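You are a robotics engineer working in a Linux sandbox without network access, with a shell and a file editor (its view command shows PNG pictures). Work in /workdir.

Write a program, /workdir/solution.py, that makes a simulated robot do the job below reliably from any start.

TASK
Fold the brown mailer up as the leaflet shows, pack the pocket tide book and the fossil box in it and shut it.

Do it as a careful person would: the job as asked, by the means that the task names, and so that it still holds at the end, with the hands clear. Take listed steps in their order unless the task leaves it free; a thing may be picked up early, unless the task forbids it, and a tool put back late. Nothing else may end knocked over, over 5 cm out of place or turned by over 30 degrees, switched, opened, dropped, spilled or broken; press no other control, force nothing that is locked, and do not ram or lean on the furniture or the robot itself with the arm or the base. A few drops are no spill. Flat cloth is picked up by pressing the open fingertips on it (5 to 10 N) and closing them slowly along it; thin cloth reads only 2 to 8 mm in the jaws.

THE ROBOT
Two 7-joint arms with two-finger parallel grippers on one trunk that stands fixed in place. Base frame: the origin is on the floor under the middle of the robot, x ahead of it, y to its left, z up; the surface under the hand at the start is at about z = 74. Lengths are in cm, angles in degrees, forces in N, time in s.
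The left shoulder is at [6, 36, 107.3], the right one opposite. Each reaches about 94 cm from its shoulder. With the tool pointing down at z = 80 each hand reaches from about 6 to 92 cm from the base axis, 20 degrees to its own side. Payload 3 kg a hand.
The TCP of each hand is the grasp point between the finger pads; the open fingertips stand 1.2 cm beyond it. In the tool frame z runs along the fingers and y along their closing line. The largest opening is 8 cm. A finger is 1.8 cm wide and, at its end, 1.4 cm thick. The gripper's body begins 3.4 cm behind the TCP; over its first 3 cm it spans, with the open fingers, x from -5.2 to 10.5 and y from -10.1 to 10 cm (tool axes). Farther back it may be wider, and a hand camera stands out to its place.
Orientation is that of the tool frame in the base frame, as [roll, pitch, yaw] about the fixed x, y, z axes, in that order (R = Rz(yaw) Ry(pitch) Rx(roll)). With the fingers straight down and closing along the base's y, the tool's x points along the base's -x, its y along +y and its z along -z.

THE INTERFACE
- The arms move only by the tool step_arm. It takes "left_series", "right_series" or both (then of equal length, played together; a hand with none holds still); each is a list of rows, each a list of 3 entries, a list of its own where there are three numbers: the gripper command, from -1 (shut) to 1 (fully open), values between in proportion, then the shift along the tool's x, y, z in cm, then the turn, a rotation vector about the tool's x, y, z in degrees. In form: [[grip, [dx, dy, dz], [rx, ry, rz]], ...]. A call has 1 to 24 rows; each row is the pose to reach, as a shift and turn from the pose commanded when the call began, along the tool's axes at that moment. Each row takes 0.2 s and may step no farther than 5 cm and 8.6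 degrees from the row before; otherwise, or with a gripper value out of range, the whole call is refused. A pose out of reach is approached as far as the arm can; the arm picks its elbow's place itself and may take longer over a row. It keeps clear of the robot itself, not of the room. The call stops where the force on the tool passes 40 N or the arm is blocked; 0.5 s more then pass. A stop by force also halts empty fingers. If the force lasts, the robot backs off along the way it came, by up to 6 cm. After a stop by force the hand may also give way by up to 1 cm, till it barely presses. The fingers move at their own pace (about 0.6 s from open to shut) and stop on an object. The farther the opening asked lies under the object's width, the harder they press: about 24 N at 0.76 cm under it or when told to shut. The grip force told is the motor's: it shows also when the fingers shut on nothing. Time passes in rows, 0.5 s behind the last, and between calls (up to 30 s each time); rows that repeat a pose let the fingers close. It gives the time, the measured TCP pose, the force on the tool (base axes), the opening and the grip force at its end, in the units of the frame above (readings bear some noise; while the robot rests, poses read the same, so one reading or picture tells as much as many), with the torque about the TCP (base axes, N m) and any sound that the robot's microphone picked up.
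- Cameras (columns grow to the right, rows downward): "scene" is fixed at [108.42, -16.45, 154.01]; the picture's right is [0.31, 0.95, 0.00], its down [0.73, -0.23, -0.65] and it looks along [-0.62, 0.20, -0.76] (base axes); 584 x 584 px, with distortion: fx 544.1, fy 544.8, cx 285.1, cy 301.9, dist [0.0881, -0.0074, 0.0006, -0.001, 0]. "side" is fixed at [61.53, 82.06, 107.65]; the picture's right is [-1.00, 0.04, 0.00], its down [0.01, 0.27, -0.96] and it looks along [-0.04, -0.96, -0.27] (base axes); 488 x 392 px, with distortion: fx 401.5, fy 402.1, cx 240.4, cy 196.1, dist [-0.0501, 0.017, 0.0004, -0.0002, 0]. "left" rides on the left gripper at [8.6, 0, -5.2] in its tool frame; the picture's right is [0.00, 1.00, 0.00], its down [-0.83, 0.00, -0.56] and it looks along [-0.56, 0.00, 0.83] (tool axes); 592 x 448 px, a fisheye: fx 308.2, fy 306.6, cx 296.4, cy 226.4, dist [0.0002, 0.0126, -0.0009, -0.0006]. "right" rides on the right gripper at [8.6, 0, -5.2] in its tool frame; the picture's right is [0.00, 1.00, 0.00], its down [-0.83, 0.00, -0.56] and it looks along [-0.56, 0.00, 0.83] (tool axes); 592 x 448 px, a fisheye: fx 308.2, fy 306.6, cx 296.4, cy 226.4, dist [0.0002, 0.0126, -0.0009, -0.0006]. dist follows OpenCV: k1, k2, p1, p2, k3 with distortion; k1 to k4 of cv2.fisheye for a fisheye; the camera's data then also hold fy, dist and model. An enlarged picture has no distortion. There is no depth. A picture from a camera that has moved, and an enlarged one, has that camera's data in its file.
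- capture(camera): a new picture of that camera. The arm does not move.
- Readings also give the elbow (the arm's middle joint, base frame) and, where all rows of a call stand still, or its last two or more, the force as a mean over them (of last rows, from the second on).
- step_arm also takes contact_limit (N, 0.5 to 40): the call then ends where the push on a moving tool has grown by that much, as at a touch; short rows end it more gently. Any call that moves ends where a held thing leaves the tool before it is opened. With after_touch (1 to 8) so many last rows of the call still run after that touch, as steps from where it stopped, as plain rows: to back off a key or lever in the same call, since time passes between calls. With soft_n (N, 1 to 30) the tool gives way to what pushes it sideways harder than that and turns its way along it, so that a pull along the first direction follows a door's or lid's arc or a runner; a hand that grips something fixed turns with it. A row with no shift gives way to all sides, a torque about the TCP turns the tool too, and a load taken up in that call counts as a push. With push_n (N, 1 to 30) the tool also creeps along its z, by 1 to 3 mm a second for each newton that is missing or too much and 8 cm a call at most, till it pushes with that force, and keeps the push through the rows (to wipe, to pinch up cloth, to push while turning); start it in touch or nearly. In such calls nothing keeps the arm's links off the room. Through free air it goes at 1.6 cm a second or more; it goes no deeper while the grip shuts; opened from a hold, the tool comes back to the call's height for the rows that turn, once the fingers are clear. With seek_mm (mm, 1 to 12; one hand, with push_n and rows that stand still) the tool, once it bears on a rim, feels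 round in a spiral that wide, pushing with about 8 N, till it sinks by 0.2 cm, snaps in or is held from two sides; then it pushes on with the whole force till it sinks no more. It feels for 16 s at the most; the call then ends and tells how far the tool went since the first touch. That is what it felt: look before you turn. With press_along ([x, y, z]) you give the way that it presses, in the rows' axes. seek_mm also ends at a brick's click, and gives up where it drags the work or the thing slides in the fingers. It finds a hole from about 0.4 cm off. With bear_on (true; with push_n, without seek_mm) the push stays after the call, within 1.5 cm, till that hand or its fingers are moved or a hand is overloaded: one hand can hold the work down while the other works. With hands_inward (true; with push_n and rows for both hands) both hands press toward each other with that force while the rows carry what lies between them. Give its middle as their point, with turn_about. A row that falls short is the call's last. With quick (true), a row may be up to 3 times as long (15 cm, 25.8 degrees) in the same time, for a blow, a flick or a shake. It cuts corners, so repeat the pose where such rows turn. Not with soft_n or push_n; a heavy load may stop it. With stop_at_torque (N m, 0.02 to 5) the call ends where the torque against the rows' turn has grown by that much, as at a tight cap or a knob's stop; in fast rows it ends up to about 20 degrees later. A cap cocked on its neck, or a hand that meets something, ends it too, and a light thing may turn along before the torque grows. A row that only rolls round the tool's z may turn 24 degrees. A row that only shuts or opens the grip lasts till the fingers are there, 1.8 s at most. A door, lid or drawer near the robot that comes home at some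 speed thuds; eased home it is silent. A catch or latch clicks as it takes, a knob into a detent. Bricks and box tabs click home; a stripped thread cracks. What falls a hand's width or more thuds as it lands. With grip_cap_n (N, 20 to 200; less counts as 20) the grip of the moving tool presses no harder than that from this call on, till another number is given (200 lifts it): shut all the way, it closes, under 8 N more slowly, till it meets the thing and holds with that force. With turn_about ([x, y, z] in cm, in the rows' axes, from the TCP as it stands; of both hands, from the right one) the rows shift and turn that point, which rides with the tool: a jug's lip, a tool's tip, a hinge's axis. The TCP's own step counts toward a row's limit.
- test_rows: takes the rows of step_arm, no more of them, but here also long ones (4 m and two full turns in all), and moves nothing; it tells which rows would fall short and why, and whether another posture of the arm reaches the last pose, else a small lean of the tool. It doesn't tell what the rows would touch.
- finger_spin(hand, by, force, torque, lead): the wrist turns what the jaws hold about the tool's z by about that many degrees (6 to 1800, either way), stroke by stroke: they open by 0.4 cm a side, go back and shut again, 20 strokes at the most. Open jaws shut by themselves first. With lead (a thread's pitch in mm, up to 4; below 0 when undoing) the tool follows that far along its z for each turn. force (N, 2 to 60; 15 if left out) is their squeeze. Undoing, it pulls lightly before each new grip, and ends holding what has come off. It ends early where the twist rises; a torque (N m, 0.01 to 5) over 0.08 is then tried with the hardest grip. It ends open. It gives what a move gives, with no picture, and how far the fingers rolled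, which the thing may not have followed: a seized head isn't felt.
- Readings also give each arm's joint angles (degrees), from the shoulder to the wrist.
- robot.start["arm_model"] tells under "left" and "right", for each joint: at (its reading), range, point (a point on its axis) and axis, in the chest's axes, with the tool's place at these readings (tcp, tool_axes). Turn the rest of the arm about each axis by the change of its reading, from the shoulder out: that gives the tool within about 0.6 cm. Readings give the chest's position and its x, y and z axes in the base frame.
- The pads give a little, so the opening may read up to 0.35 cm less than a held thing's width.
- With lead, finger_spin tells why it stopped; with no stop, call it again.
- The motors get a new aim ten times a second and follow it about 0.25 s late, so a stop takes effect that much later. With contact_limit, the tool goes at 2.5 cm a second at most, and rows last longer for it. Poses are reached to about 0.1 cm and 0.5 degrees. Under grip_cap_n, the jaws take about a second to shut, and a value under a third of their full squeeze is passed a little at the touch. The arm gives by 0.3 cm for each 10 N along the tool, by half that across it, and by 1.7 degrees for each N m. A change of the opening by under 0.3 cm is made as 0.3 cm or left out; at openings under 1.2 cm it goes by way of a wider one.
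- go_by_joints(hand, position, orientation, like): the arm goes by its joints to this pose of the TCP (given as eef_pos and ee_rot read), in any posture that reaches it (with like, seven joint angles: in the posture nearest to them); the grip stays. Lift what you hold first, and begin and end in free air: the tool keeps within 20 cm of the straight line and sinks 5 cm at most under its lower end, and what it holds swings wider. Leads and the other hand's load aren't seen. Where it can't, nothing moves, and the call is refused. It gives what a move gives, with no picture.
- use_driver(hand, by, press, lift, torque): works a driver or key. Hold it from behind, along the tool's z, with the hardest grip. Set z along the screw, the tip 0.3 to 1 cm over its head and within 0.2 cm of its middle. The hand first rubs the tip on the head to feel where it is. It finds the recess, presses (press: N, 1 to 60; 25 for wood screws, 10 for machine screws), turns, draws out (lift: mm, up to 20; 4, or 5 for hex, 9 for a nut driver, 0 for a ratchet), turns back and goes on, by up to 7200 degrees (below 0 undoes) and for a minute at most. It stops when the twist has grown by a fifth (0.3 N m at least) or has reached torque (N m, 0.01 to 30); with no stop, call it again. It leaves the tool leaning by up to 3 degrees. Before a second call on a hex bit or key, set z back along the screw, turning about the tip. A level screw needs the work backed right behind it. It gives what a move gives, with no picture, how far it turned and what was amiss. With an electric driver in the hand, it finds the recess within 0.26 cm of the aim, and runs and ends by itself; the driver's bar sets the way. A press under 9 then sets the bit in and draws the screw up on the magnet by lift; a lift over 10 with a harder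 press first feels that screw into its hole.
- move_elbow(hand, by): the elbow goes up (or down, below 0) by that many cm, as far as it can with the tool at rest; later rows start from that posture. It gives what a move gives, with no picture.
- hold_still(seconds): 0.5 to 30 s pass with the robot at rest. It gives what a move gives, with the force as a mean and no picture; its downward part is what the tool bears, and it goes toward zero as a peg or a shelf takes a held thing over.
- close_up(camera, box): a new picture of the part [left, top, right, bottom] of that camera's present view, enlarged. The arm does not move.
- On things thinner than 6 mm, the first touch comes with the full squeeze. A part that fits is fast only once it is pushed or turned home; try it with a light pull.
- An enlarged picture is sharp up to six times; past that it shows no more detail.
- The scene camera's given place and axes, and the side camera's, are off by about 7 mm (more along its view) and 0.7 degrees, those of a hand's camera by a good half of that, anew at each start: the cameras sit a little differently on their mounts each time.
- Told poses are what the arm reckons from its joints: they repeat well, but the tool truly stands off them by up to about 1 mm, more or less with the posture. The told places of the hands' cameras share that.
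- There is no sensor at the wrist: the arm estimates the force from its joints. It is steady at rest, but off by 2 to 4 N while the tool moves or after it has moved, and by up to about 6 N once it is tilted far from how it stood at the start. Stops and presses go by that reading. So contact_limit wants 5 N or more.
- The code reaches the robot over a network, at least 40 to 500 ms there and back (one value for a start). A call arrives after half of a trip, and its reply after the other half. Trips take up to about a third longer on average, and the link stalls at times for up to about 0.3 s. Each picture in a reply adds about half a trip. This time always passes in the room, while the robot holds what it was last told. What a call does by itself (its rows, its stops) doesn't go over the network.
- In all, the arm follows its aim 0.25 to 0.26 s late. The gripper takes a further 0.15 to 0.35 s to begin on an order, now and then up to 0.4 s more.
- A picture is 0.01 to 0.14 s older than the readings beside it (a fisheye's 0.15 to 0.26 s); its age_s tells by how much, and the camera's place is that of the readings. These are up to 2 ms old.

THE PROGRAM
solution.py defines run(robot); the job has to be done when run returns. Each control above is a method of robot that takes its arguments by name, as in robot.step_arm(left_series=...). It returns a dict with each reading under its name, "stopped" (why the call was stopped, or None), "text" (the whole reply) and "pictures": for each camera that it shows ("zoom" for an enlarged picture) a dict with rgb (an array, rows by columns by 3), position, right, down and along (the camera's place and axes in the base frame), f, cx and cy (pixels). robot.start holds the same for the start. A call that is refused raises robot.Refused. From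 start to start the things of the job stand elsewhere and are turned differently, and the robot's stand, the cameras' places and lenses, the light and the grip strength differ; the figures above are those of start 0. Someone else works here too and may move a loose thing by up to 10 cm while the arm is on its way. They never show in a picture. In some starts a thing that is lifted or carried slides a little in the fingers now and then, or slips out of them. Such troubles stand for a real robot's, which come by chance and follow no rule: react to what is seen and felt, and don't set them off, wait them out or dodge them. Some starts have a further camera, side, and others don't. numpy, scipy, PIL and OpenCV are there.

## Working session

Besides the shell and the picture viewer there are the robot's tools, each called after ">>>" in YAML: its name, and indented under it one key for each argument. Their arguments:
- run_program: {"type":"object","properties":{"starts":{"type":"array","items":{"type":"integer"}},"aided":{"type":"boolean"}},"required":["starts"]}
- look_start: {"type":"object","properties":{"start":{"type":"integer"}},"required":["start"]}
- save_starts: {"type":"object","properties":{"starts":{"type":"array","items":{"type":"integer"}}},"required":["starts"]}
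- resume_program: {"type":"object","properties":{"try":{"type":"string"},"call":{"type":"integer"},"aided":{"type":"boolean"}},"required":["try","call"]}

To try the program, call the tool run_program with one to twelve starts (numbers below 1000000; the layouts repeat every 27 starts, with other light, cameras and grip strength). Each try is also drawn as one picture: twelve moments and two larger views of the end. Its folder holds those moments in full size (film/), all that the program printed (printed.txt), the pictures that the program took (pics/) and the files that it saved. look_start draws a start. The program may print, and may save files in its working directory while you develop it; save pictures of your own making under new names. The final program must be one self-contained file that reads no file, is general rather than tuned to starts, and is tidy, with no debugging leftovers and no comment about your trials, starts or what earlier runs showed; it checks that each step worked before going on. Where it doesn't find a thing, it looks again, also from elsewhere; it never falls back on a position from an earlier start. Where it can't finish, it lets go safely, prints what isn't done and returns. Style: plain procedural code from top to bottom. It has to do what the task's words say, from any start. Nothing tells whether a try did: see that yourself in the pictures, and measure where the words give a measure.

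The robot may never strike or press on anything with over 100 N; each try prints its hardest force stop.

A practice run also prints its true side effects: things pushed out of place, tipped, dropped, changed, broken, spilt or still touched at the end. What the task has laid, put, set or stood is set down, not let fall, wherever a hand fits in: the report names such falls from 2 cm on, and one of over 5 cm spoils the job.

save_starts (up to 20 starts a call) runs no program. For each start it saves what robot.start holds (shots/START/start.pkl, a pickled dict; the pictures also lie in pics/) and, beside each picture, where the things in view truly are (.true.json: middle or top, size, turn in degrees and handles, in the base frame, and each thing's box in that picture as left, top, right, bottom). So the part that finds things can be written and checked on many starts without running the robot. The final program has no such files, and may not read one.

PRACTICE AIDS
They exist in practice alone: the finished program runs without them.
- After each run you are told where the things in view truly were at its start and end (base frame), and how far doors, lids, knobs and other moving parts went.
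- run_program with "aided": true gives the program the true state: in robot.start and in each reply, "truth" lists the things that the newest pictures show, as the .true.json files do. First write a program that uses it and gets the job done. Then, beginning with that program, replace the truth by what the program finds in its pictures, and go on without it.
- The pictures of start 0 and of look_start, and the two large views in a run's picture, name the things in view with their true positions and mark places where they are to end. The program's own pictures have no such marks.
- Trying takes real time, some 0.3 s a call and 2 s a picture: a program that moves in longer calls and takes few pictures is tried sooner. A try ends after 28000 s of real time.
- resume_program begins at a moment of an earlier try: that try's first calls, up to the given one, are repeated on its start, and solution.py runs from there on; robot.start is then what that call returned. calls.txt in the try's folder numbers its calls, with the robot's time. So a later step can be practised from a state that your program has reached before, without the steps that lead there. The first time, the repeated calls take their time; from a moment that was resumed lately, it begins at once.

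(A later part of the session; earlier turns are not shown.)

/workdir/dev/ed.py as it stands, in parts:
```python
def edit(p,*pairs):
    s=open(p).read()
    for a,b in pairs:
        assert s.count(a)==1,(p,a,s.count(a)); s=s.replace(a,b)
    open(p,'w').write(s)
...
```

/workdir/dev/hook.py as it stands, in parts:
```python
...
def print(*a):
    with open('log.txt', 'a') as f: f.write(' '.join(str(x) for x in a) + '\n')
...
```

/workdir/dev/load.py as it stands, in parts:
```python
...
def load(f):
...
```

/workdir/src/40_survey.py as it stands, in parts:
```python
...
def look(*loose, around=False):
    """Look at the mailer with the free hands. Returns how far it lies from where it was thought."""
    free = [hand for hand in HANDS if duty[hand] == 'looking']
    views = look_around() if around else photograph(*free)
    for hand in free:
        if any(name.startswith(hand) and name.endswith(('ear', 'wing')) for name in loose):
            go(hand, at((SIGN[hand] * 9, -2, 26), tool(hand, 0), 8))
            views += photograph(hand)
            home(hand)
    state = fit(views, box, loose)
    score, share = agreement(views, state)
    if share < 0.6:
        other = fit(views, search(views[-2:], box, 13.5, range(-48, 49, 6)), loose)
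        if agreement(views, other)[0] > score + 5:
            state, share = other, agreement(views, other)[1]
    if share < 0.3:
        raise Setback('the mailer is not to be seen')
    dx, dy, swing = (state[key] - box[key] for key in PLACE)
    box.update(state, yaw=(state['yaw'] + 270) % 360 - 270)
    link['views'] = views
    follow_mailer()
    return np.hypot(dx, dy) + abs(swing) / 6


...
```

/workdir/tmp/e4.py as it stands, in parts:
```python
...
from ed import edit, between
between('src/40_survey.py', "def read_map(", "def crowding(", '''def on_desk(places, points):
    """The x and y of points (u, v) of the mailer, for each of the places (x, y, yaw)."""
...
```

```bash
cd /workdir && grep -v -e gbj runs/088*/log.txt | grep -v -E '^  \[.* [lr]\] .*q(0\.[89]|1\.0)[0-9]$' | cut -c1-150
```

```text
  [0 t34 cal] (53.3,15.9,-103) e(0.07,-0.05,0.4)  q0.87
  mount [-0.03  0.02 -0.06  0.13  0.38  0.03  0.06  0.1   0.2  -0.05  0.26 -0.25] goal [ 45.   2. -90.] [ 50.   1. -90.] {'tide book': array([63., 47.
> raise the front wall c27 t=42
> slide the blank over the desk's edge c27 t=42
  [1 t62 lr] (45.8,3.1,-91) e(-0.02,0.05,0.2)  q0.99
  [3 t100 lr] (45.9,3.0,-90) e(0.00,0.08,-0.2) f=47(-1) q0.99
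> slide the blank back c55 t=102
> put back 55
  [5 t126 lr] (49.4,1.1,-90) e(-0.08,0.05,-0.2)  q1.00
  mount2 [-0.09 -0.01 -0.29  0.25  0.3  -0.04 -0.07 -0.06  0.24  0.09  0.11 -0.11]
  [6 t146 lr] (49.4,1.1,-90) e(-0.04,0.04,-0.1)  q1.00
> start the back crease c90 t=147
  [8 t195 lr] (50.1,1.3,-92) e(0.09,0.00,0.2) f=47(-0) q0.99
> put back 112
SHOVED raise the back wall (8, -4, -10)
> raise the back wall c126 t=224
Trying to raise the back wall: the mailer has been moved.
  [11 t242 lrlrlrlr] (56.8,-2.1,-100) e(0.08,0.04,-0.1)  q0.93
> put back 151
  [13 t286 lr] (51.5,0.5,-93) e(0.00,-0.03,0.4)  q0.99
> raise the back wall c167 t=287
  [15 t322 lr] (51.5,0.5,-93) e(0.07,0.01,0.2)  q0.91
> set the front wall upright c183 t=323
> put back 200
SHOVED set the back wall upright (6, 7, 12)
> set the back wall upright c220 t=400
  [20 t402 l] (57.0,6.6,-85) e(0.01,-0.01,0.3)  q0.70
Trying to set the back wall upright: the mailer has been moved.
  [21 t408 lrlrlrlr] (57.0,6.6,-85) e(0.01,0.06,0.4)  q0.75
> put back 245
  [23 t456 lr] (51.7,1.5,-89) e(0.03,0.04,-0.1)  q0.81
> set the back wall upright c261 t=458
  [25 t466 l] (51.7,1.5,-89) e(0.05,-0.05,-0.2)  q0.77
  [27 t506 ll] (51.6,1.6,-89) e(0.07,-0.14,-0.2)  q0.82
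> fold the left back ear in c288 t=512
  [28 t536 ll] (51.6,1.6,-89) e(0.02,-0.10,-0.3) b=73(-0) LbE=89(-1) q0.88
> fold the left front ear in c300 t=541
  [29 t582 ll] (51.7,1.6,-89) e(-0.01,-0.11,-0.5) f=80(+1) LfE=93(+1) q0.88
  [30 t591 lrr] (51.7,1.5,-89) e(0.01,0.06,-0.2) RfE=-13(-1) RbE=-22(-1) q0.91
> put back 328
SHOVED fold the right back ear in (9, 0, -14)
> fold the right back ear in c342 t=626
Trying to fold the right back ear in: the mailer has been moved.
  [33 t634 lrlrlrlrr] (59.3,1.4,-102) e(0.04,0.07,0.2) b=75(+1) RbE=-21(+0) q0.85
> put back 371
  [35 t688 lr] (51.4,1.0,-92) e(-0.00,0.00,-0.4)  q0.88
> fold the right back ear in c387 t=689
  [38 t722 rr] (51.4,1.0,-93) e(0.04,0.07,0.9) b=70(+1) RbE=92(+0) q0.90
> fold the right front ear in c405 t=728
  [39 t770 rr] (51.4,1.0,-92) e(-0.01,0.09,-0.0) f=75(+1) RfE=93(+1) q0.90
  [40 t779 lr] (51.4,1.1,-92) e(-0.00,-0.04,-0.3)  q0.91
> straighten the back wall c429 t=780
  [42 t813 lr] (51.7,1.1,-94) e(0.03,-0.01,0.5)  q0.88
> straighten the front wall c445 t=814
  [44 t847 lr] (51.7,1.1,-94) e(0.02,0.02,0.4)  q0.86
> put back 461
SHOVED raise the left side (3, -9, 10)
> raise the left side c475 t=878
Trying to raise the left side: the mailer has been moved.
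  [47 t886 lrlrlrlr] (54.3,-6.8,-86) e(0.05,0.02,0.4)  q0.83
> put back 497
  [49 t930 lr] (51.1,0.0,-89) e(0.01,-0.04,0.4)  q0.90
> raise the left side c513 t=931
> put back 534
SHOVED lock the left side (9, 3, -8)
> lock the left side c554 t=1004
Trying to lock the left side: the mailer has been moved.
  [56 t1012 lrlrlrlr] (60.0,3.0,-97) e(-0.03,0.05,0.4) Lo=44(+1) q0.84
> put back 576
  [59 t1053 lr] (50.0,1.0,-90) e(-0.02,0.11,-0.3)  q0.88
> lock the left side c592 t=1054
  !! c611 heard: click, click
  [62 t1110 lr] (49.8,1.0,-91) e(-0.06,-0.05,-0.1) Lo=90(+0) q0.89
> put back 625
  [64 t1121 r] (49.8,1.0,-91) e(0.03,0.16,-0.0)  q0.78
SHOVED raise the right side (7, -6, 8)
> raise the right side c642 t=1140
Trying to raise the right side: the mailer has been moved.
  [66 t1147 lrlrlrlr] (56.7,-5.1,-83) e(-0.01,-0.05,0.2) Ro=0(+1) q0.81
> put back 664
  [68 t1176 r] (56.7,-4.9,-83) e(-0.03,0.20,0.1)  q0.76
  [69 t1197 lr] (50.0,1.0,-90) e(-0.06,-0.09,0.4)  q0.91
> raise the right side c683 t=1198
  [72 t1240 r] (49.7,1.0,-89) e(-0.00,0.12,-0.1) Ro=45(+1) q0.79
> put back 704
  [74 t1256 r] (49.8,1.0,-89) e(0.01,0.10,-0.1)  q0.73
SHOVED lock the right side (6, 7, -12)
> lock the right side c724 t=1280
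  [75 t1282 r] (55.7,8.1,-101) e(4.57,4.68,-14.1)  q0.31 BAD
Trying to lock the right side: the mailer has been moved.
  [76 t1289 lrlrlrlr] (55.7,8.1,-101) e(0.01,0.08,0.2) b=88(+0) Ro=44(+1) q0.87
> put back 749
  [78 t1325 r] (55.7,8.2,-101) e(-0.07,0.14,0.6)  q0.78
  [79 t1339 lr] (50.0,1.0,-90) e(-0.09,0.10,-0.3)  q0.90
> lock the right side c765 t=1340
  !! c783 heard: click, click
  [82 t1393 lr] (49.5,1.0,-90) e(0.05,-0.02,-0.0) Ro=90(+2) q0.87
> pack the tide book c797 t=1394
  aim tide book [64.  49.1 53.9  0.8] err [0.06 0.05] -0.1
  [85 t1420 r] (49.5,1.0,-90) e(0.09,0.06,-0.1)  q0.63
  !! c813 stopped in row 20 (left hand): the force on the tool changed by as much as was asked; the commanded pose now lies on the row's line, as far 
  [86 t1433 lr] (49.5,1.1,-90) e(0.01,-0.08,-0.3)  q0.85
> put back 818
  [88 t1444 r] (49.6,1.1,-90) e(-0.02,0.05,0.3)  q0.74
SHOVED pack the fossil box (9, -3, 10)
> pack the fossil box c832 t=1461
  aim fossil box [ 70.8 -21.6   0.    0.8] err [-0.08  0.12] 2.0
  [91 t1482 l] (58.6,-2.1,-80) e(-0.07,-0.27,-0.2)  q0.75
  !! c848 stopped in row 20 (right hand): the force on the tool changed by as much as was asked; the commanded pose now lies on the row's line, as far
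  [92 t1496 lr] (58.6,-2.1,-80) e(-0.11,-0.10,0.2)  q0.87
  [93 t1497 lrlr] (58.6,-2.1,-80) e(-0.06,-0.06,-0.0) LW=0(+1) RW=-1(-1) q0.86
> put back 864
  [96 t1533 lr] (50.0,1.0,-90) e(-0.03,-0.09,-0.0)  q0.91
> fold the left wing c880 t=1534
  [98 t1553 l] (50.0,1.0,-90) e(0.05,-0.16,-0.1)  q0.76
  [99 t1584 ll] (50.1,1.0,-90) e(-0.03,-0.14,-0.3) LW=92(-2) q0.79
> put back 906
SHOVED fold the right wing (7, 6, -10)
> fold the right wing c929 t=1637
Trying to fold the right wing: the mailer has been moved.
  [103 t1664 lrlrlrlrr] (57.1,6.9,-101) e(-0.04,-0.06,0.6) RW=-1(+1) q0.82
> put back 964
  [106 t1719 lr] (50.0,0.8,-91) e(-0.05,-0.03,0.3)  q0.92
> fold the right wing c980 t=1720
  [109 t1767 rr] (50.1,0.6,-90) e(-0.05,0.03,0.2) RW=91(-1) q0.81
> crease the tuck flap c1006 t=1773
  [110 t1795 lr] (50.2,0.4,-90) e(-0.11,-0.13,0.3) tuck=15(+2) q0.88
> put back 1019
SHOVED shut the lid (9, -2, -12)
> shut the lid c1033 t=1822
  [113 t1824 l] (59.1,-1.7,-102) e(3.29,0.43,49.1)  q0.33 BAD
Trying to shut the lid: the mailer has been moved.
  [114 t1831 lrlrlrlr] (59.1,-1.7,-102) e(-0.02,-0.09,0.2) lid=0(+1) tuck=15(-1) q0.86
> put back 1055
  [116 t1861 r] (59.1,-1.8,-102) e(-0.04,0.10,0.6)  q0.75
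  [117 t1884 lr] (50.1,0.8,-90) e(-0.03,-0.14,0.2)  q0.92
> shut the lid c1074 t=1885
  !! c1081 stopped in row 24 (right hand): the held thing left the tool; the commanded pose is now the measured one
  [119 t1927 lr] (49.1,0.8,-90) e(-0.06,0.03,0.4)  q0.88
The mailer is folded, packed and shut.
DONE 1928.3
```

```bash
cd /workdir && grep -h -o -E '^  \[[0-9]+ t[0-9]+ [lr]+\].* q0\.[0-6][0-9].*' runs/07[235]*/log.txt runs/088*/log.txt | awk '{print $3, $NF=="BAD" ? $(NF-1)" BAD" : $NF}' | sort -k2 | head -14 | tr '\n' ';'; echo; grep -E "aim " runs/07[235]*/log.txt | cut -c6-110 | head -30
```

```text
r] q0.31 BAD;l] q0.33 BAD;r] q0.61;l] q0.62;r] q0.62;r] q0.62;r] q0.62;l] q0.63;r] q0.63;l] q0.64;l] q0.64;r] q0.64;r] q0.64;l] q0.66;
072_start1/log.txt:  aim tide book [66.6 25.8 45.   0.8] err [-0.15 -0.15] 0.0
072_start1/log.txt:  aim fossil box [ 61.8 -37.3 -15.3   0.8] err [-0.15  0.23] -0.3
072_start2/log.txt:  aim tide book [59.8 34.5 18.   0.8] err [-0.16  0.12] -0.0
072_start2/log.txt:  aim fossil box [ 58.9 -32.6  -3.6   0.8] err [ 0.13 -0.24] -0.6
072_start3/log.txt:  aim tide book [ 72.7  41.  -55.5   0.8] err [-0.02  0.33] -0.5
072_start3/log.txt:  aim fossil box [ 70.1 -26.3  12.7   0.8] err [-0.11  0.1 ] -0.3
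072_start4/log.txt:  aim tide book [ 58.4  37.1 -77.5   0.8] err [0.02 0.26] 0.5
072_start4/log.txt:  aim fossil box [ 54.6 -29.6 -61.7   0.8] err [-0.06 -0.07] 0.3
073_start13/log.txt:  aim tide book [ 61.8  39.5 -61.6   0.8] err [-0.05  0.17] -0.6
073_start13/log.txt:  aim fossil box [ 51.9 -31.4  68.2   0.8] err [-0.15 -0.03] 0.2
073_start5/log.txt:  aim tide book [70.2 36.9 22.1  0.8] err [-0.23  0.19] -0.9
073_start5/log.txt:  aim tide book [53.5 27.1  0.   0. ] err [-0.   0.3] 0.0
073_start5/log.txt:  aim fossil box [ 74.2 -21.6 -46.1   0.8] err [-0.24 -0.04] 0.9
073_start6/log.txt:  aim tide book [ 67.6  23.4 -70.6   0.8] err [0.05 0.12] -0.6
073_start6/log.txt:  aim fossil box [ 59.8 -39.4 -54.5   0.8] err [-0.11 -0.06] -0.5
073_start8/log.txt:  aim tide book [62.5 46.  -9.5  0.8] err [-0.13  0.01] -0.5
073_start8/log.txt:  aim fossil box [ 64.2 -10.4  39.5   0.8] err [-0.2   0.03] 0.5
075_start10/log.txt:  aim tide book [69.7 35.9 50.2  0.8] err [ 0.27 -0.07] 0.2
075_start10/log.txt:  aim fossil box [ 69.1 -28.3  56.9   0.8] err [-0.11 -0.04] -0.1
075_start11/log.txt:  aim tide book [ 70.4  34.2 -69.4   0.8] err [0.   0.13] 0.6
075_start11/log.txt:  aim fossil box [ 68.9 -18.9  17.4   0.8] err [-0.09 -0.08] 0.4
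075_start12/log.txt:  aim tide book [ 56.6  35.8 -35.3   0.8] err [-0.1   0.15] -0.3
075_start12/log.txt:  aim fossil box [ 61.5 -22.3  70.6   0.8] err [-0.03 -0.15] -0.4
075_start35/log.txt:  aim tide book [62.5 46.2 -9.5  0.8] err [-0.15  0.24] -0.5
075_start35/log.txt:  aim fossil box [ 64.3 -10.5  39.2   0.8] err [-0.13  0.01] 0.2
075_start9/log.txt:  aim tide book [58.1 41.7 23.8  0.8] err [-0.12  0.09] -0.2
075_start9/log.txt:  aim fossil box [ 70.  -19.3  46.2   0.8] err [-0.07  0.01] 0.2
```

```bash
cd /workdir && python3 - <<'E'
import pickle,glob
last=None
for f in sorted(glob.glob('runs/088*/v*.pkl')):
    T=pickle.load(open(f,'rb'))['truth']; t=T.get('fossil box'); b=T.get('loan board')
    k=(t['centre'],t['yaw'])
    if k!=last: print(f[-14:],t['clock'],k,b['centre'],b['yaw'])
    last=k
E
```

```text
5/v000_cal.pkl 33.5 ([66.4, -20.6, 75.6], -26.0) [66.4, -20.6, 74.4] -123.0
/v010_look.pkl 228.3 ([66.7, -20.7, 75.6], -26.0) [66.7, -20.7, 74.4] -122.0
/v020_look.pkl 403.0 ([66.8, -20.8, 75.6], -26.0) [66.8, -20.8, 74.4] -123.0
/v046_look.pkl 880.2 ([69.0, -21.8, 75.6], -13.0) [66.8, -20.8, 74.4] -123.0
/v065_look.pkl 1142.9 ([70.9, -21.7, 75.6], -2.0) [69.1, -21.8, 74.4] -110.0
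/v090_look.pkl 1478.2 ([47.4, -24.0, 78.7], -1.0) [70.9, -21.7, 74.4] -98.0
/v091_look.pkl 1483.2 ([58.9, -5.2, 82.5], 9.0) [70.9, -21.7, 74.4] -98.0
/v092_look.pkl 1496.6 ([58.9, -4.9, 75.1], 9.0) [70.9, -21.7, 74.4] -98.0
/v095_look.pkl 1519.8 ([59.0, -4.8, 75.1], 9.0) [70.9, -21.7, 74.4] -98.0
/v096_look.pkl 1533.8 ([49.9, -1.8, 75.1], -1.0) [70.9, -21.7, 74.4] -98.0
/v098_look.pkl 1553.8 ([49.9, -1.7, 75.1], -1.0) [70.9, -21.7, 74.4] -98.0
/v099_look.pkl 1587.4 ([49.9, -1.8, 75.1], -1.0) [70.9, -21.7, 74.4] -98.0
/v100_look.pkl 1606.7 ([49.9, -1.7, 75.1], -1.0) [70.9, -21.7, 74.4] -98.0
/v101_look.pkl 1614.0 ([50.1, -1.7, 75.1], -1.0) [70.9, -21.7, 74.4] -98.0
/v102_look.pkl 1648.5 ([56.5, 4.2, 75.1], -12.0) [70.9, -21.7, 74.4] -98.0
/v105_look.pkl 1705.3 ([56.6, 4.1, 75.1], -11.0) [70.9, -21.7, 74.4] -98.0
/v106_look.pkl 1719.8 ([49.8, -1.9, 75.1], -2.0) [70.9, -21.7, 74.4] -98.0
/v108_look.pkl 1737.2 ([49.8, -2.1, 75.1], -2.0) [70.9, -21.7, 74.4] -98.0
/v109_look.pkl 1771.0 ([49.8, -2.1, 75.1], -1.0) [70.9, -21.7, 74.4] -98.0
/v110_look.pkl 1796.5 ([50.0, -2.3, 75.1], -1.0) [70.9, -21.7, 74.4] -98.0
/v112_look.pkl 1807.6 ([50.0, -2.5, 75.1], -1.0) [70.9, -21.7, 74.4] -98.0
/v113_look.pkl 1825.4 ([58.4, -4.3, 75.1], -13.0) [70.9, -21.7, 74.4] -98.0
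/v116_look.pkl 1862.3 ([58.4, -4.4, 75.1], -13.0) [70.9, -21.7, 74.4] -98.0
/v117_look.pkl 1885.4 ([49.9, -1.9, 75.1], -2.0) [70.9, -21.7, 74.4] -98.0
/v119_look.pkl 1928.3 ([48.9, -2.0, 75.1], -1.0) [70.9, -21.7, 74.4] -98.0
```

```bash
cd /workdir && python3 - <<'E'
import sys; sys.path.insert(0,'dev')
from ed import *
edit('src/40_survey.py',("    if share < 0.3:\n","    if share < (0.3 if around else 0.45):\n"))
E
./mk.sh && awk 'length>100' solution.py; rm -rf tmp/src_089; cp -r src tmp/src_089; grep -n -E "truth|DEV|pickle|open\(" solution.py; wc -l solution.py
```

```text
1462 solution.py
```

>>> run_program:
  starts: [18,19,20,21,22]

```text
start 18: the program ran to its end; ended at 1032 s after 498 calls; force stops 0; side effects: none; picture: runs/089_start18/film.png
truly, at the start (base frame, cm): brown mailer middle [49.8, 0.3, 74.1], turned -77.0 degrees; pocket tide book middle [59.1, 26.4, 75.6], turned -138.0 degrees; brown mailer inside top [50.2, 0.4, 74.3], turned -77.0 degrees; fossil box middle [62.1, -38.1, 75.6], turned 55.0 degrees; loan board middle [59.1, 26.4, 74.4], turned 138.0 degrees; brown mailer left lid wing middle [64.3, 13.8, 74.1], turned to 0.0 degrees (shut 90.0, open 0.0); brown mailer right inner wall middle [53.9, -17.5, 74.1], turned to 0.0 degrees (shut 90.0, open 0.0); brown mailer left back ear middle [55.6, 12.9, 74.1], turned to 0.0 degrees (shut 90.0, open 0.0); brown mailer right wall top middle [53.2, -14.4, 74.1], turned to 0.0 degrees (shut 90.0, open 0.0); brown mailer right back ear middle [60.5, -8.5, 74.1], turned to 0.0 degrees (shut 90.0, open 0.0); loan board middle [62.1, -38.1, 74.4], turned -42.0 degrees; brown mailer right outer wall middle [52.5, -11.2, 74.1], turned to -0.0 degrees (shut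 90.0, open 0.0); brown mailer lid middle [66.5, 4.1, 74.1], turned to -0.0 degrees (shut 90.0, open 0.0); brown mailer left inner wall middle [45.8, 18.2, 74.1], turned to 0.0 degrees (shut 90.0, open 0.0); brown mailer left wall top middle [46.5, 15.0, 74.1], turned to 0.0 degrees (shut 90.0, open 0.0); brown mailer tuck flap middle [74.3, 5.9, 74.1], turned to -0.0 degrees (shut 90.0, open 0.0)
truly, at the end (base frame, cm): brown mailer middle [47.8, -1.8, 74.1], turned -92.0 degrees; pocket tide book middle [48.0, 0.9, 75.1], turned 178.0 degrees; brown mailer inside top [48.2, -1.8, 74.3], turned -92.0 degrees; fossil box middle [47.7, -4.7, 75.1], turned -2.0 degrees; brown mailer left wall top middle [48.2, 6.7, 80.1], turned to 81.8 degrees (shut 90.0, open 0.0); brown mailer right wall top middle [47.5, -10.3, 80.1], turned to 80.9 degrees (shut 90.0, open 0.0); brown mailer left front ear middle [45.0, 6.9, 77.0], turned to 89.5 degrees (shut 90.0, open 0.0); brown mailer right front ear middle [44.3, -10.1, 77.0], turned to 89.5 degrees (shut 90.0, open 0.0); brown mailer left outer wall middle [48.2, 7.1, 77.1], turned to 89.6 degrees (shut 90.0, open 0.0); brown mailer left lid wing middle [48.2, 5.9, 77.7], turned to 91.8 degrees (shut 90.0, open 0.0); brown mailer right outer wall middle [47.5, -10.6, 77.1], turned to 89.6 degrees (shut 90.0, open 0.0); brown mailer right lid wing middle [47.6, -9.4, 77.6], turned to 91.0 degrees (shut 90.0, open 0.0); brown mailer left inner wall middle [48.2, 6.4, 77.2], turned to 97.4 degrees (shut 90.0, open 0.0); brown mailer right inner wall middle [47.5, -9.9, 77.3], turned to 98.3 degrees (shut 90.0, open 0.0); brown mailer left back ear middle [51.3, 6.6, 76.9], turned to 89.5 degrees (shut 90.0, open 0.0);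 brown mailer right back ear middle [50.6, -10.4, 76.9], turned to 89.5 degrees (shut 90.0, open 0.0)
truly, parts that move: brown mailer left lid wing turns from 90 (shut) to 0 (open) degrees: 0 at the start, 0 to 166.9 on the way, 91.8 at the end; brown mailer right inner wall turns from 90 (shut) to 0 (open) degrees: 0 at the start, 0 to 107.5 on the way, 98.3 at the end; brown mailer left back ear turns from 90 (shut) to 0 (open) degrees: 0 at the start, -46 to 165 on the way, 89.5 at the end; brown mailer right wall top turns from 90 (shut) to 0 (open) degrees: 0 at the start, -0.4 to 98.9 on the way, 80.9 at the end; brown mailer right back ear turns from 90 (shut) to 0 (open) degrees: 0 at the start, -46 to 171.4 on the way, 89.5 at the end; brown mailer right outer wall turns from 90 (shut) to 0 (open) degrees: -0 at the start, -1.8 to 90.5 on the way, 89.6 at the end; brown mailer lid turns from 90 (shut) to 0 (open) degrees: -0 at the start, -1.1 to 91.5 on the way, 91.5 at the end; brown mailer left inner wall turns from 90 (shut) to 0 (open) degrees: 0 at the start, 0 to 109.8 on the way, 97.4 at the end
The mailer is folded, packed and shut.

start 19: the program ran to its end; ended at 1108 s after 537 calls; force stops 0; side effects: none; picture: runs/089_start19/film.png
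truly, at the start (base frame, cm): brown mailer middle [57.9, 14.4, 74.1], turned -179.0 degrees; pocket tide book middle [58.9, 44.1, 75.6], turned 64.0 degrees; brown mailer inside top [57.9, 14.0, 74.3], turned -179.0 degrees; fossil box middle [61.3, -22.0, 75.6], turned 104.0 degrees; brown mailer right front ear middle [46.7, 22.6, 74.1], turned to -0.0 degrees (shut 90.0, open 0.0); brown mailer right outer wall middle [46.1, 14.1, 74.1], turned to -0.0 degrees (shut 90.0, open 0.0); brown mailer front wall middle [57.7, 23.0, 74.1], turned to 0.0 degrees (shut 90.0, open 0.0); brown mailer right wall top middle [42.9, 14.0, 74.1], turned to -0.0 degrees (shut 90.0, open 0.0); brown mailer right inner wall middle [39.6, 13.9, 74.1], turned to -0.0 degrees (shut 90.0, open 0.0); brown mailer tuck flap middle [58.6, -10.7, 74.1], turned to -0.0 degrees (shut 90.0, open 0.0); brown mailer right lid wing middle [48.5, -3.0, 74.1], turned to 0.0 degrees (shut 90.0, open 0.0); brown mailer lid middle [58.4, -2.6, 74.1], turned to -0.0 degrees (shut 90.0, open 0.0); loan board middle [61.3, -22.0, 74.4], turned 7.0 degrees; loan board middle [58.9, 44.1, 74.4], turned -20.0 degrees; brown mailer right back ear middle [47.2, 5.7, 74.1], turned to 0.0 degrees (shut 90.0, open 0.0); brown mailer back wall middle [58.2, 5.8, 74.1], turned to -0.0 degrees (shut 90.0, open 0.0)
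truly, at the end (base frame, cm): brown mailer middle [47.4, 1.5, 74.1], turned -94.0 degrees; pocket tide book middle [47.7, 4.1, 75.1], turned 177.0 degrees; brown mailer inside top [47.8, 1.5, 74.3], turned -94.0 degrees; fossil box middle [47.2, -1.4, 75.1], turned -4.0 degrees; brown mailer right wall top middle [46.8, -7.0, 80.1], turned to 80.9 degrees (shut 90.0, open 0.0); brown mailer left wall top middle [48.0, 10.0, 80.1], turned to 81.0 degrees (shut 90.0, open 0.0); brown mailer right front ear middle [43.7, -6.8, 77.0], turned to 89.5 degrees (shut 90.0, open 0.0); brown mailer left front ear middle [44.8, 10.2, 77.0], turned to 89.5 degrees (shut 90.0, open 0.0); brown mailer right outer wall middle [46.8, -7.3, 77.1], turned to 89.6 degrees (shut 90.0, open 0.0); brown mailer right lid wing middle [47.0, -6.1, 77.7], turned to 91.7 degrees (shut 90.0, open 0.0); brown mailer left outer wall middle [48.0, 10.4, 77.1], turned to 89.6 degrees (shut 90.0, open 0.0); brown mailer right inner wall middle [46.9, -6.6, 77.3], turned to 98.3 degrees (shut 90.0, open 0.0); brown mailer left lid wing middle [48.0, 9.1, 77.7], turned to 91.8 degrees (shut 90.0, open 0.0); brown mailer left inner wall middle [47.9, 9.6, 77.3], turned to 98.2 degrees (shut 90.0, open 0.0); brown mailer right back ear middle [49.9, -7.2, 76.9], turned to 89.5 degrees (shut 90.0, open 0.0); brown mailer left back ear middle [51.1, 9.8, 76.9], turned to 89.5 degrees (shut 90.0, open 0.0)
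truly, parts that move: brown mailer right front ear turns from 90 (shut) to 0 (open) degrees: -0 at the start, -27.8 to 172 on the way, 89.5 at the end; brown mailer right outer wall turns from 90 (shut) to 0 (open) degrees: -0 at the start, -1.7 to 90.5 on the way, 89.6 at the end; brown mailer front wall turns from 90 (shut) to 0 (open) degrees: 0 at the start, 0 to 148.3 on the way, 89.4 at the end; brown mailer right wall top turns from 90 (shut) to 0 (open) degrees: -0 at the start, -0.4 to 98.9 on the way, 80.9 at the end; brown mailer right inner wall turns from 90 (shut) to 0 (open) degrees: -0 at the start, -0 to 107.4 on the way, 98.3 at the end; brown mailer tuck flap turns from 90 (shut) to 0 (open) degrees: -0 at the start, -0.6 to 125.6 on the way, 88.1 at the end; brown mailer right lid wing turns from 90 (shut) to 0 (open) degrees: 0 at the start, 0 to 166.4 on the way, 91.7 at the end; brown mailer lid turns from 90 (shut) to 0 (open) degrees: -0 at the start, -1.1 to 91.5 on the way, 91.4 at the end
The mailer is folded, packed and shut.

start 20: the program ran to its end; ended at 1067 s after 550 calls; force stops 0; side effects: none; picture: runs/089_start20/film.png
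truly, at the start (base frame, cm): brown mailer middle [55.0, 2.4, 74.1], turned -104.0 degrees; pocket tide book middle [69.8, 29.6, 75.6], turned -88.0 degrees; brown mailer inside top [55.3, 2.3, 74.3], turned -104.0 degrees; fossil box middle [65.1, -34.4, 75.6], turned 140.0 degrees; brown mailer right back ear middle [60.5, -10.4, 74.1], turned to 0.0 degrees (shut 90.0, open 0.0); loan board middle [65.1, -34.4, 74.4], turned 43.0 degrees; brown mailer right lid wing middle [69.1, -11.4, 74.1], turned to 0.0 degrees (shut 90.0, open 0.0); brown mailer right inner wall middle [50.5, -15.4, 74.1], turned to 0.0 degrees (shut 90.0, open 0.0); brown mailer right wall top middle [51.3, -12.3, 74.1], turned to 0.0 degrees (shut 90.0, open 0.0); brown mailer right outer wall middle [52.1, -9.1, 74.1], turned to -0.0 degrees (shut 90.0, open 0.0); brown mailer left inner wall middle [59.4, 20.1, 74.1], turned to 0.0 degrees (shut 90.0, open 0.0); brown mailer left wall top middle [58.6, 17.0, 74.1], turned to 0.0 degrees (shut 90.0, open 0.0); brown mailer left front ear middle [49.4, 15.1, 74.1], turned to -0.0 degrees (shut 90.0, open 0.0); brown mailer left outer wall middle [57.8, 13.8, 74.1], turned to -0.0 degrees (shut 90.0, open 0.0); brown mailer back wall middle [63.3, 0.3, 74.1], turned to -0.0 degrees (shut 90.0, open 0.0); brown mailer lid middle [71.5, -1.8, 74.1], turned to -0.0 degrees (shut 90.0, open 0.0)
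truly, at the end (base frame, cm): brown mailer middle [48.6, 0.2, 74.1], turned -93.0 degrees; pocket tide book middle [48.7, 2.7, 75.1], turned -3.0 degrees; brown mailer inside top [49.0, 0.2, 74.3], turned -93.0 degrees; fossil box middle [48.2, -2.6, 75.1], turned 178.0 degrees; brown mailer right wall top middle [48.2, -8.3, 80.1], turned to 81.6 degrees (shut 90.0, open 0.0); brown mailer left wall top middle [49.0, 8.7, 80.1], turned to 80.9 degrees (shut 90.0, open 0.0); brown mailer right front ear middle [45.0, -8.2, 77.0], turned to 89.5 degrees (shut 90.0, open 0.0); brown mailer left front ear middle [45.8, 8.8, 77.0], turned to 89.5 degrees (shut 90.0, open 0.0); brown mailer right outer wall middle [48.1, -8.7, 77.1], turned to 89.6 degrees (shut 90.0, open 0.0); brown mailer right lid wing middle [48.3, -7.5, 77.6], turned to 90.9 degrees (shut 90.0, open 0.0); brown mailer left outer wall middle [49.0, 9.0, 77.1], turned to 89.6 degrees (shut 90.0, open 0.0); brown mailer right inner wall middle [48.2, -8.0, 77.2], turned to 97.6 degrees (shut 90.0, open 0.0); brown mailer left lid wing middle [49.0, 7.8, 77.7], turned to 91.2 degrees (shut 90.0, open 0.0); brown mailer left inner wall middle [49.0, 8.3, 77.3], turned to 98.3 degrees (shut 90.0, open 0.0); brown mailer right back ear middle [51.3, -8.5, 76.9], turned to 89.5 degrees (shut 90.0, open 0.0); brown mailer left back ear middle [52.1, 8.5, 76.9], turned to 89.5 degrees (shut 90.0, open 0.0)
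truly, parts that move: brown mailer right back ear turns from 90 (shut) to 0 (open) degrees: 0 at the start, -31.5 to 171.1 on the way, 89.5 at the end; brown mailer right lid wing turns from 90 (shut) to 0 (open) degrees: 0 at the start, 0 to 165.1 on the way, 90.9 at the end; brown mailer right inner wall turns from 90 (shut) to 0 (open) degrees: 0 at the start, 0 to 108.3 on the way, 97.6 at the end; brown mailer right wall top turns from 90 (shut) to 0 (open) degrees: 0 at the start, -0.5 to 98.8 on the way, 81.6 at the end; brown mailer right outer wall turns from 90 (shut) to 0 (open) degrees: -0 at the start, -1.1 to 90.5 on the way, 89.6 at the end; brown mailer left inner wall turns from 90 (shut) to 0 (open) degrees: 0 at the start, 0 to 109.5 on the way, 98.3 at the end; brown mailer left wall top turns from 90 (shut) to 0 (open) degrees: 0 at the start, -0.3 to 98.4 on the way, 80.9 at the end; brown mailer left front ear turns from 90 (shut) to 0 (open) degrees: -0 at the start, -23.7 to 170 on the way, 89.5 at the end
The mailer is folded, packed and shut.

start 21: the program ran to its end; ended at 1284 s after 548 calls; force stops 0; side effects: none; picture: runs/089_start21/film.png
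truly, at the start (base frame, cm): brown mailer middle [62.5, -5.7, 74.1], turned 19.0 degrees; pocket tide book middle [65.5, 32.6, 75.6], turned -54.0 degrees; brown mailer inside top [62.3, -5.3, 74.3], turned 19.0 degrees; fossil box middle [58.7, -35.9, 75.6], turned -81.0 degrees; loan board middle [58.7, -35.9, 74.4], turned -178.0 degrees; brown mailer right lid wing middle [66.4, 13.7, 74.1], turned to 0.0 degrees (shut 90.0, open 0.0); brown mailer left front ear middle [54.8, -17.2, 74.1], turned to -0.0 degrees (shut 90.0, open 0.0); brown mailer tuck flap middle [54.5, 18.1, 74.1], turned to -0.0 degrees (shut 90.0, open 0.0); brown mailer lid middle [57.0, 10.5, 74.1], turned to -0.0 degrees (shut 90.0, open 0.0); brown mailer right back ear middle [70.2, 5.8, 74.1], turned to 0.0 degrees (shut 90.0, open 0.0); loan board middle [65.5, 32.6, 74.4], turned -138.0 degrees; brown mailer front wall middle [65.2, -13.8, 74.1], turned to 0.0 degrees (shut 90.0, open 0.0); brown mailer back wall middle [59.7, 2.5, 74.1], turned to -0.0 degrees (shut 90.0, open 0.0); brown mailer left wall top middle [48.2, -10.5, 74.1], turned to 0.0 degrees (shut 90.0, open 0.0); brown mailer left outer wall middle [51.3, -9.5, 74.1], turned to -0.0 degrees (shut 90.0, open 0.0); brown mailer left inner wall middle [45.1, -11.5, 74.1], turned to 0.0 degrees (shut 90.0, open 0.0)
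truly, at the end (base frame, cm): brown mailer middle [49.0, 0.0, 74.1], turned -92.0 degrees; pocket tide book middle [49.0, 2.9, 75.1], turned -1.0 degrees; brown mailer inside top [49.4, 0.0, 74.3], turned -92.0 degrees; fossil box middle [48.9, -3.0, 75.1], turned 178.0 degrees; brown mailer left wall top middle [49.3, 8.5, 80.1], turned to 82.4 degrees (shut 90.0, open 0.0); brown mailer right wall top middle [48.7, -8.5, 80.1], turned to 81.3 degrees (shut 90.0, open 0.0); brown mailer left front ear middle [46.1, 8.6, 77.0], turned to 89.5 degrees (shut 90.0, open 0.0); brown mailer right front ear middle [45.5, -8.4, 77.0], turned to 89.5 degrees (shut 90.0, open 0.0); brown mailer left outer wall middle [49.3, 8.8, 77.1], turned to 89.6 degrees (shut 90.0, open 0.0); brown mailer right outer wall middle [48.7, -8.9, 77.1], turned to 89.6 degrees (shut 90.0, open 0.0); brown mailer left lid wing middle [49.4, 7.6, 77.7], turned to 92.7 degrees (shut 90.0, open 0.0); brown mailer right lid wing middle [48.8, -7.6, 77.7], turned to 92.4 degrees (shut 90.0, open 0.0); brown mailer left inner wall middle [49.3, 8.1, 77.2], turned to 96.8 degrees (shut 90.0, open 0.0); brown mailer right inner wall middle [48.7, -8.2, 77.3], turned to 97.9 degrees (shut 90.0, open 0.0); brown mailer left back ear middle [52.4, 8.4, 76.9], turned to 89.5 degrees (shut 90.0, open 0.0); brown mailer right back ear middle [51.8, -8.6, 76.9], turned to 89.5 degrees (shut 90.0, open 0.0)
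truly, parts that move: brown mailer right lid wing turns from 90 (shut) to 0 (open) degrees: 0 at the start, 0 to 166.5 on the way, 92.4 at the end; brown mailer left front ear turns from 90 (shut) to 0 (open) degrees: -0 at the start, -24.9 to 172 on the way, 89.5 at the end; brown mailer tuck flap turns from 90 (shut) to 0 (open) degrees: -0 at the start, -0.2 to 124.5 on the way, 88.1 at the end; brown mailer lid turns from 90 (shut) to 0 (open) degrees: -0 at the start, -0.9 to 91.5 on the way, 91.5 at the end; brown mailer right back ear turns from 90 (shut) to 0 (open) degrees: 0 at the start, -42.4 to 170.1 on the way, 89.5 at the end; brown mailer front wall turns from 90 (shut) to 0 (open) degrees: 0 at the start, 0 to 147 on the way, 89.4 at the end; brown mailer back wall turns from 90 (shut) to 0 (open) degrees: -0 at the start, -0 to 151.6 on the way, 91.3 at the end; brown mailer left wall top turns from 90 (shut) to 0 (open) degrees: 0 at the start, -0.4 to 99 on the way, 82.4 at the end
The mailer is folded, packed and shut.

start 22: the program ran to its end; ended at 1043 s after 497 calls; force stops 0; side effects: none; picture: runs/089_start22/film.png
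truly, at the start (base frame, cm): brown mailer middle [59.4, 20.0, 74.1], turned -108.0 degrees; pocket tide book middle [61.9, 48.0, 75.6], turned -84.0 degrees; brown mailer inside top [59.8, 19.9, 74.3], turned -108.0 degrees; fossil box middle [75.0, -13.3, 75.6], turned 169.0 degrees; brown mailer left front ear middle [54.7, 33.1, 74.1], turned to -0.0 degrees (shut 90.0, open 0.0); loan board middle [61.9, 48.0, 74.4], turned -169.0 degrees; brown mailer left inner wall middle [65.0, 37.5, 74.1], turned to 0.0 degrees (shut 90.0, open 0.0); brown mailer left wall top middle [64.0, 34.4, 74.1], turned to 0.0 degrees (shut 90.0, open 0.0); brown mailer left outer wall middle [63.0, 31.3, 74.1], turned to -0.0 degrees (shut 90.0, open 0.0); brown mailer front wall middle [51.2, 22.7, 74.1], turned to 0.0 degrees (shut 90.0, open 0.0); brown mailer left back ear middle [70.8, 27.9, 74.1], turned to 0.0 degrees (shut 90.0, open 0.0); brown mailer right front ear middle [47.9, 12.2, 74.1], turned to -0.0 degrees (shut 90.0, open 0.0)
truly, at the end (base frame, cm): brown mailer middle [50.4, 6.6, 74.1], turned -90.0 degrees; pocket tide book middle [50.4, 9.1, 75.1], turned 0.0 degrees; brown mailer inside top [50.8, 6.6, 74.3], turned -90.0 degrees; fossil box middle [50.3, 3.8, 75.1], turned 180.0 degrees; brown mailer right wall top middle [50.4, -2.0, 80.1], turned to 80.6 degrees (shut 90.0, open 0.0); brown mailer left wall top middle [50.5, 15.1, 80.1], turned to 80.9 degrees (shut 90.0, open 0.0); brown mailer right front ear middle [47.2, -1.9, 77.0], turned to 89.5 degrees (shut 90.0, open 0.0); brown mailer left front ear middle [47.3, 15.1, 77.0], turned to 89.5 degrees (shut 90.0, open 0.0); brown mailer right outer wall middle [50.4, -2.3, 77.1], turned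 to 89.6 degrees (shut 90.0, open 0.0); brown mailer left outer wall middle [50.5, 15.4, 77.1], turned to 89.6 degrees (shut 90.0, open 0.0); brown mailer right lid wing middle [50.4, -1.1, 77.7], turned to 92.2 degrees (shut 90.0, open 0.0); brown mailer left lid wing middle [50.5, 14.2, 77.7], turned to 91.2 degrees (shut 90.0, open 0.0); brown mailer right inner wall middle [50.4, -1.6, 77.3], turned to 98.6 degrees (shut 90.0, open 0.0); brown mailer left inner wall middle [50.5, 14.7, 77.3], turned to 98.3 degrees (shut 90.0, open 0.0); brown mailer right back ear middle [53.5, -2.0, 76.9], turned to 89.5 degrees (shut 90.0, open 0.0); brown mailer left back ear middle [53.6, 15.0, 76.9], turned to 89.5 degrees (shut 90.0, open 0.0)
truly, parts that move: brown mailer left front ear turns from 90 (shut) to 0 (open) degrees: -0 at the start, -26.7 to 170.8 on the way, 89.5 at the end; brown mailer left inner wall turns from 90 (shut) to 0 (open) degrees: 0 at the start, 0 to 106.1 on the way, 98.3 at the end; brown mailer left wall top turns from 90 (shut) to 0 (open) degrees: 0 at the start, -0.4 to 98.7 on the way, 80.9 at the end; brown mailer left outer wall turns from 90 (shut) to 0 (open) degrees: -0 at the start, -0.1 to 90.5 on the way, 89.6 at the end; brown mailer front wall turns from 90 (shut) to 0 (open) degrees: 0 at the start, 0 to 147.6 on the way, 89.2 at the end; brown mailer left back ear turns from 90 (shut) to 0 (open) degrees: 0 at the start, -34.7 to 165.7 on the way, 89.5 at the end; brown mailer right front ear turns from 90 (shut) to 0 (open) degrees: -0 at the start, -26.7 to 171.3 on the way, 89.5 at the end; brown mailer right outer wall turns from 90 (shut) to 0 (open) degrees: -0 at the start, -2.1 to 90.5 on the way, 89.6 at the end
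The mailer is folded, packed and shut.
```

```bash
cd /workdir && cat > dev/ends.py <<'E'
import cv2,numpy as np,glob,sys
ims=[]
for d in sorted(glob.glob(f'runs/{sys.argv[1]}*'),key=lambda d:int(d.split('start')[1])):
    col=[]
    for h in('left','right'):
        im=cv2.imread(sorted(glob.glob(f'{d}/pics/*_{h}.png'))[-1])[110:320,190:420]; im=cv2.resize(im,(276,252),interpolation=cv2.INTER_CUBIC); col.append(im)
    f=cv2.imread(d+'/film.png'); col.append(cv2.resize(f[600:1000,120:520],(276,276)))
    c=np.vstack(col); cv2.putText(c,d.split('_')[1],(5,20),0,.7,(0,255,255),2); ims.append(c)
cv2.imwrite('tmp/ends.png',np.hstack(ims))
E
python3 dev/ends.py 089; cat runs/089*/printed.txt
```

```text
The mailer is folded, packed and shut.
The mailer is folded, packed and shut.
The mailer is folded, packed and shut.
The mailer is folded, packed and shut.
The mailer is folded, packed and shut.
```

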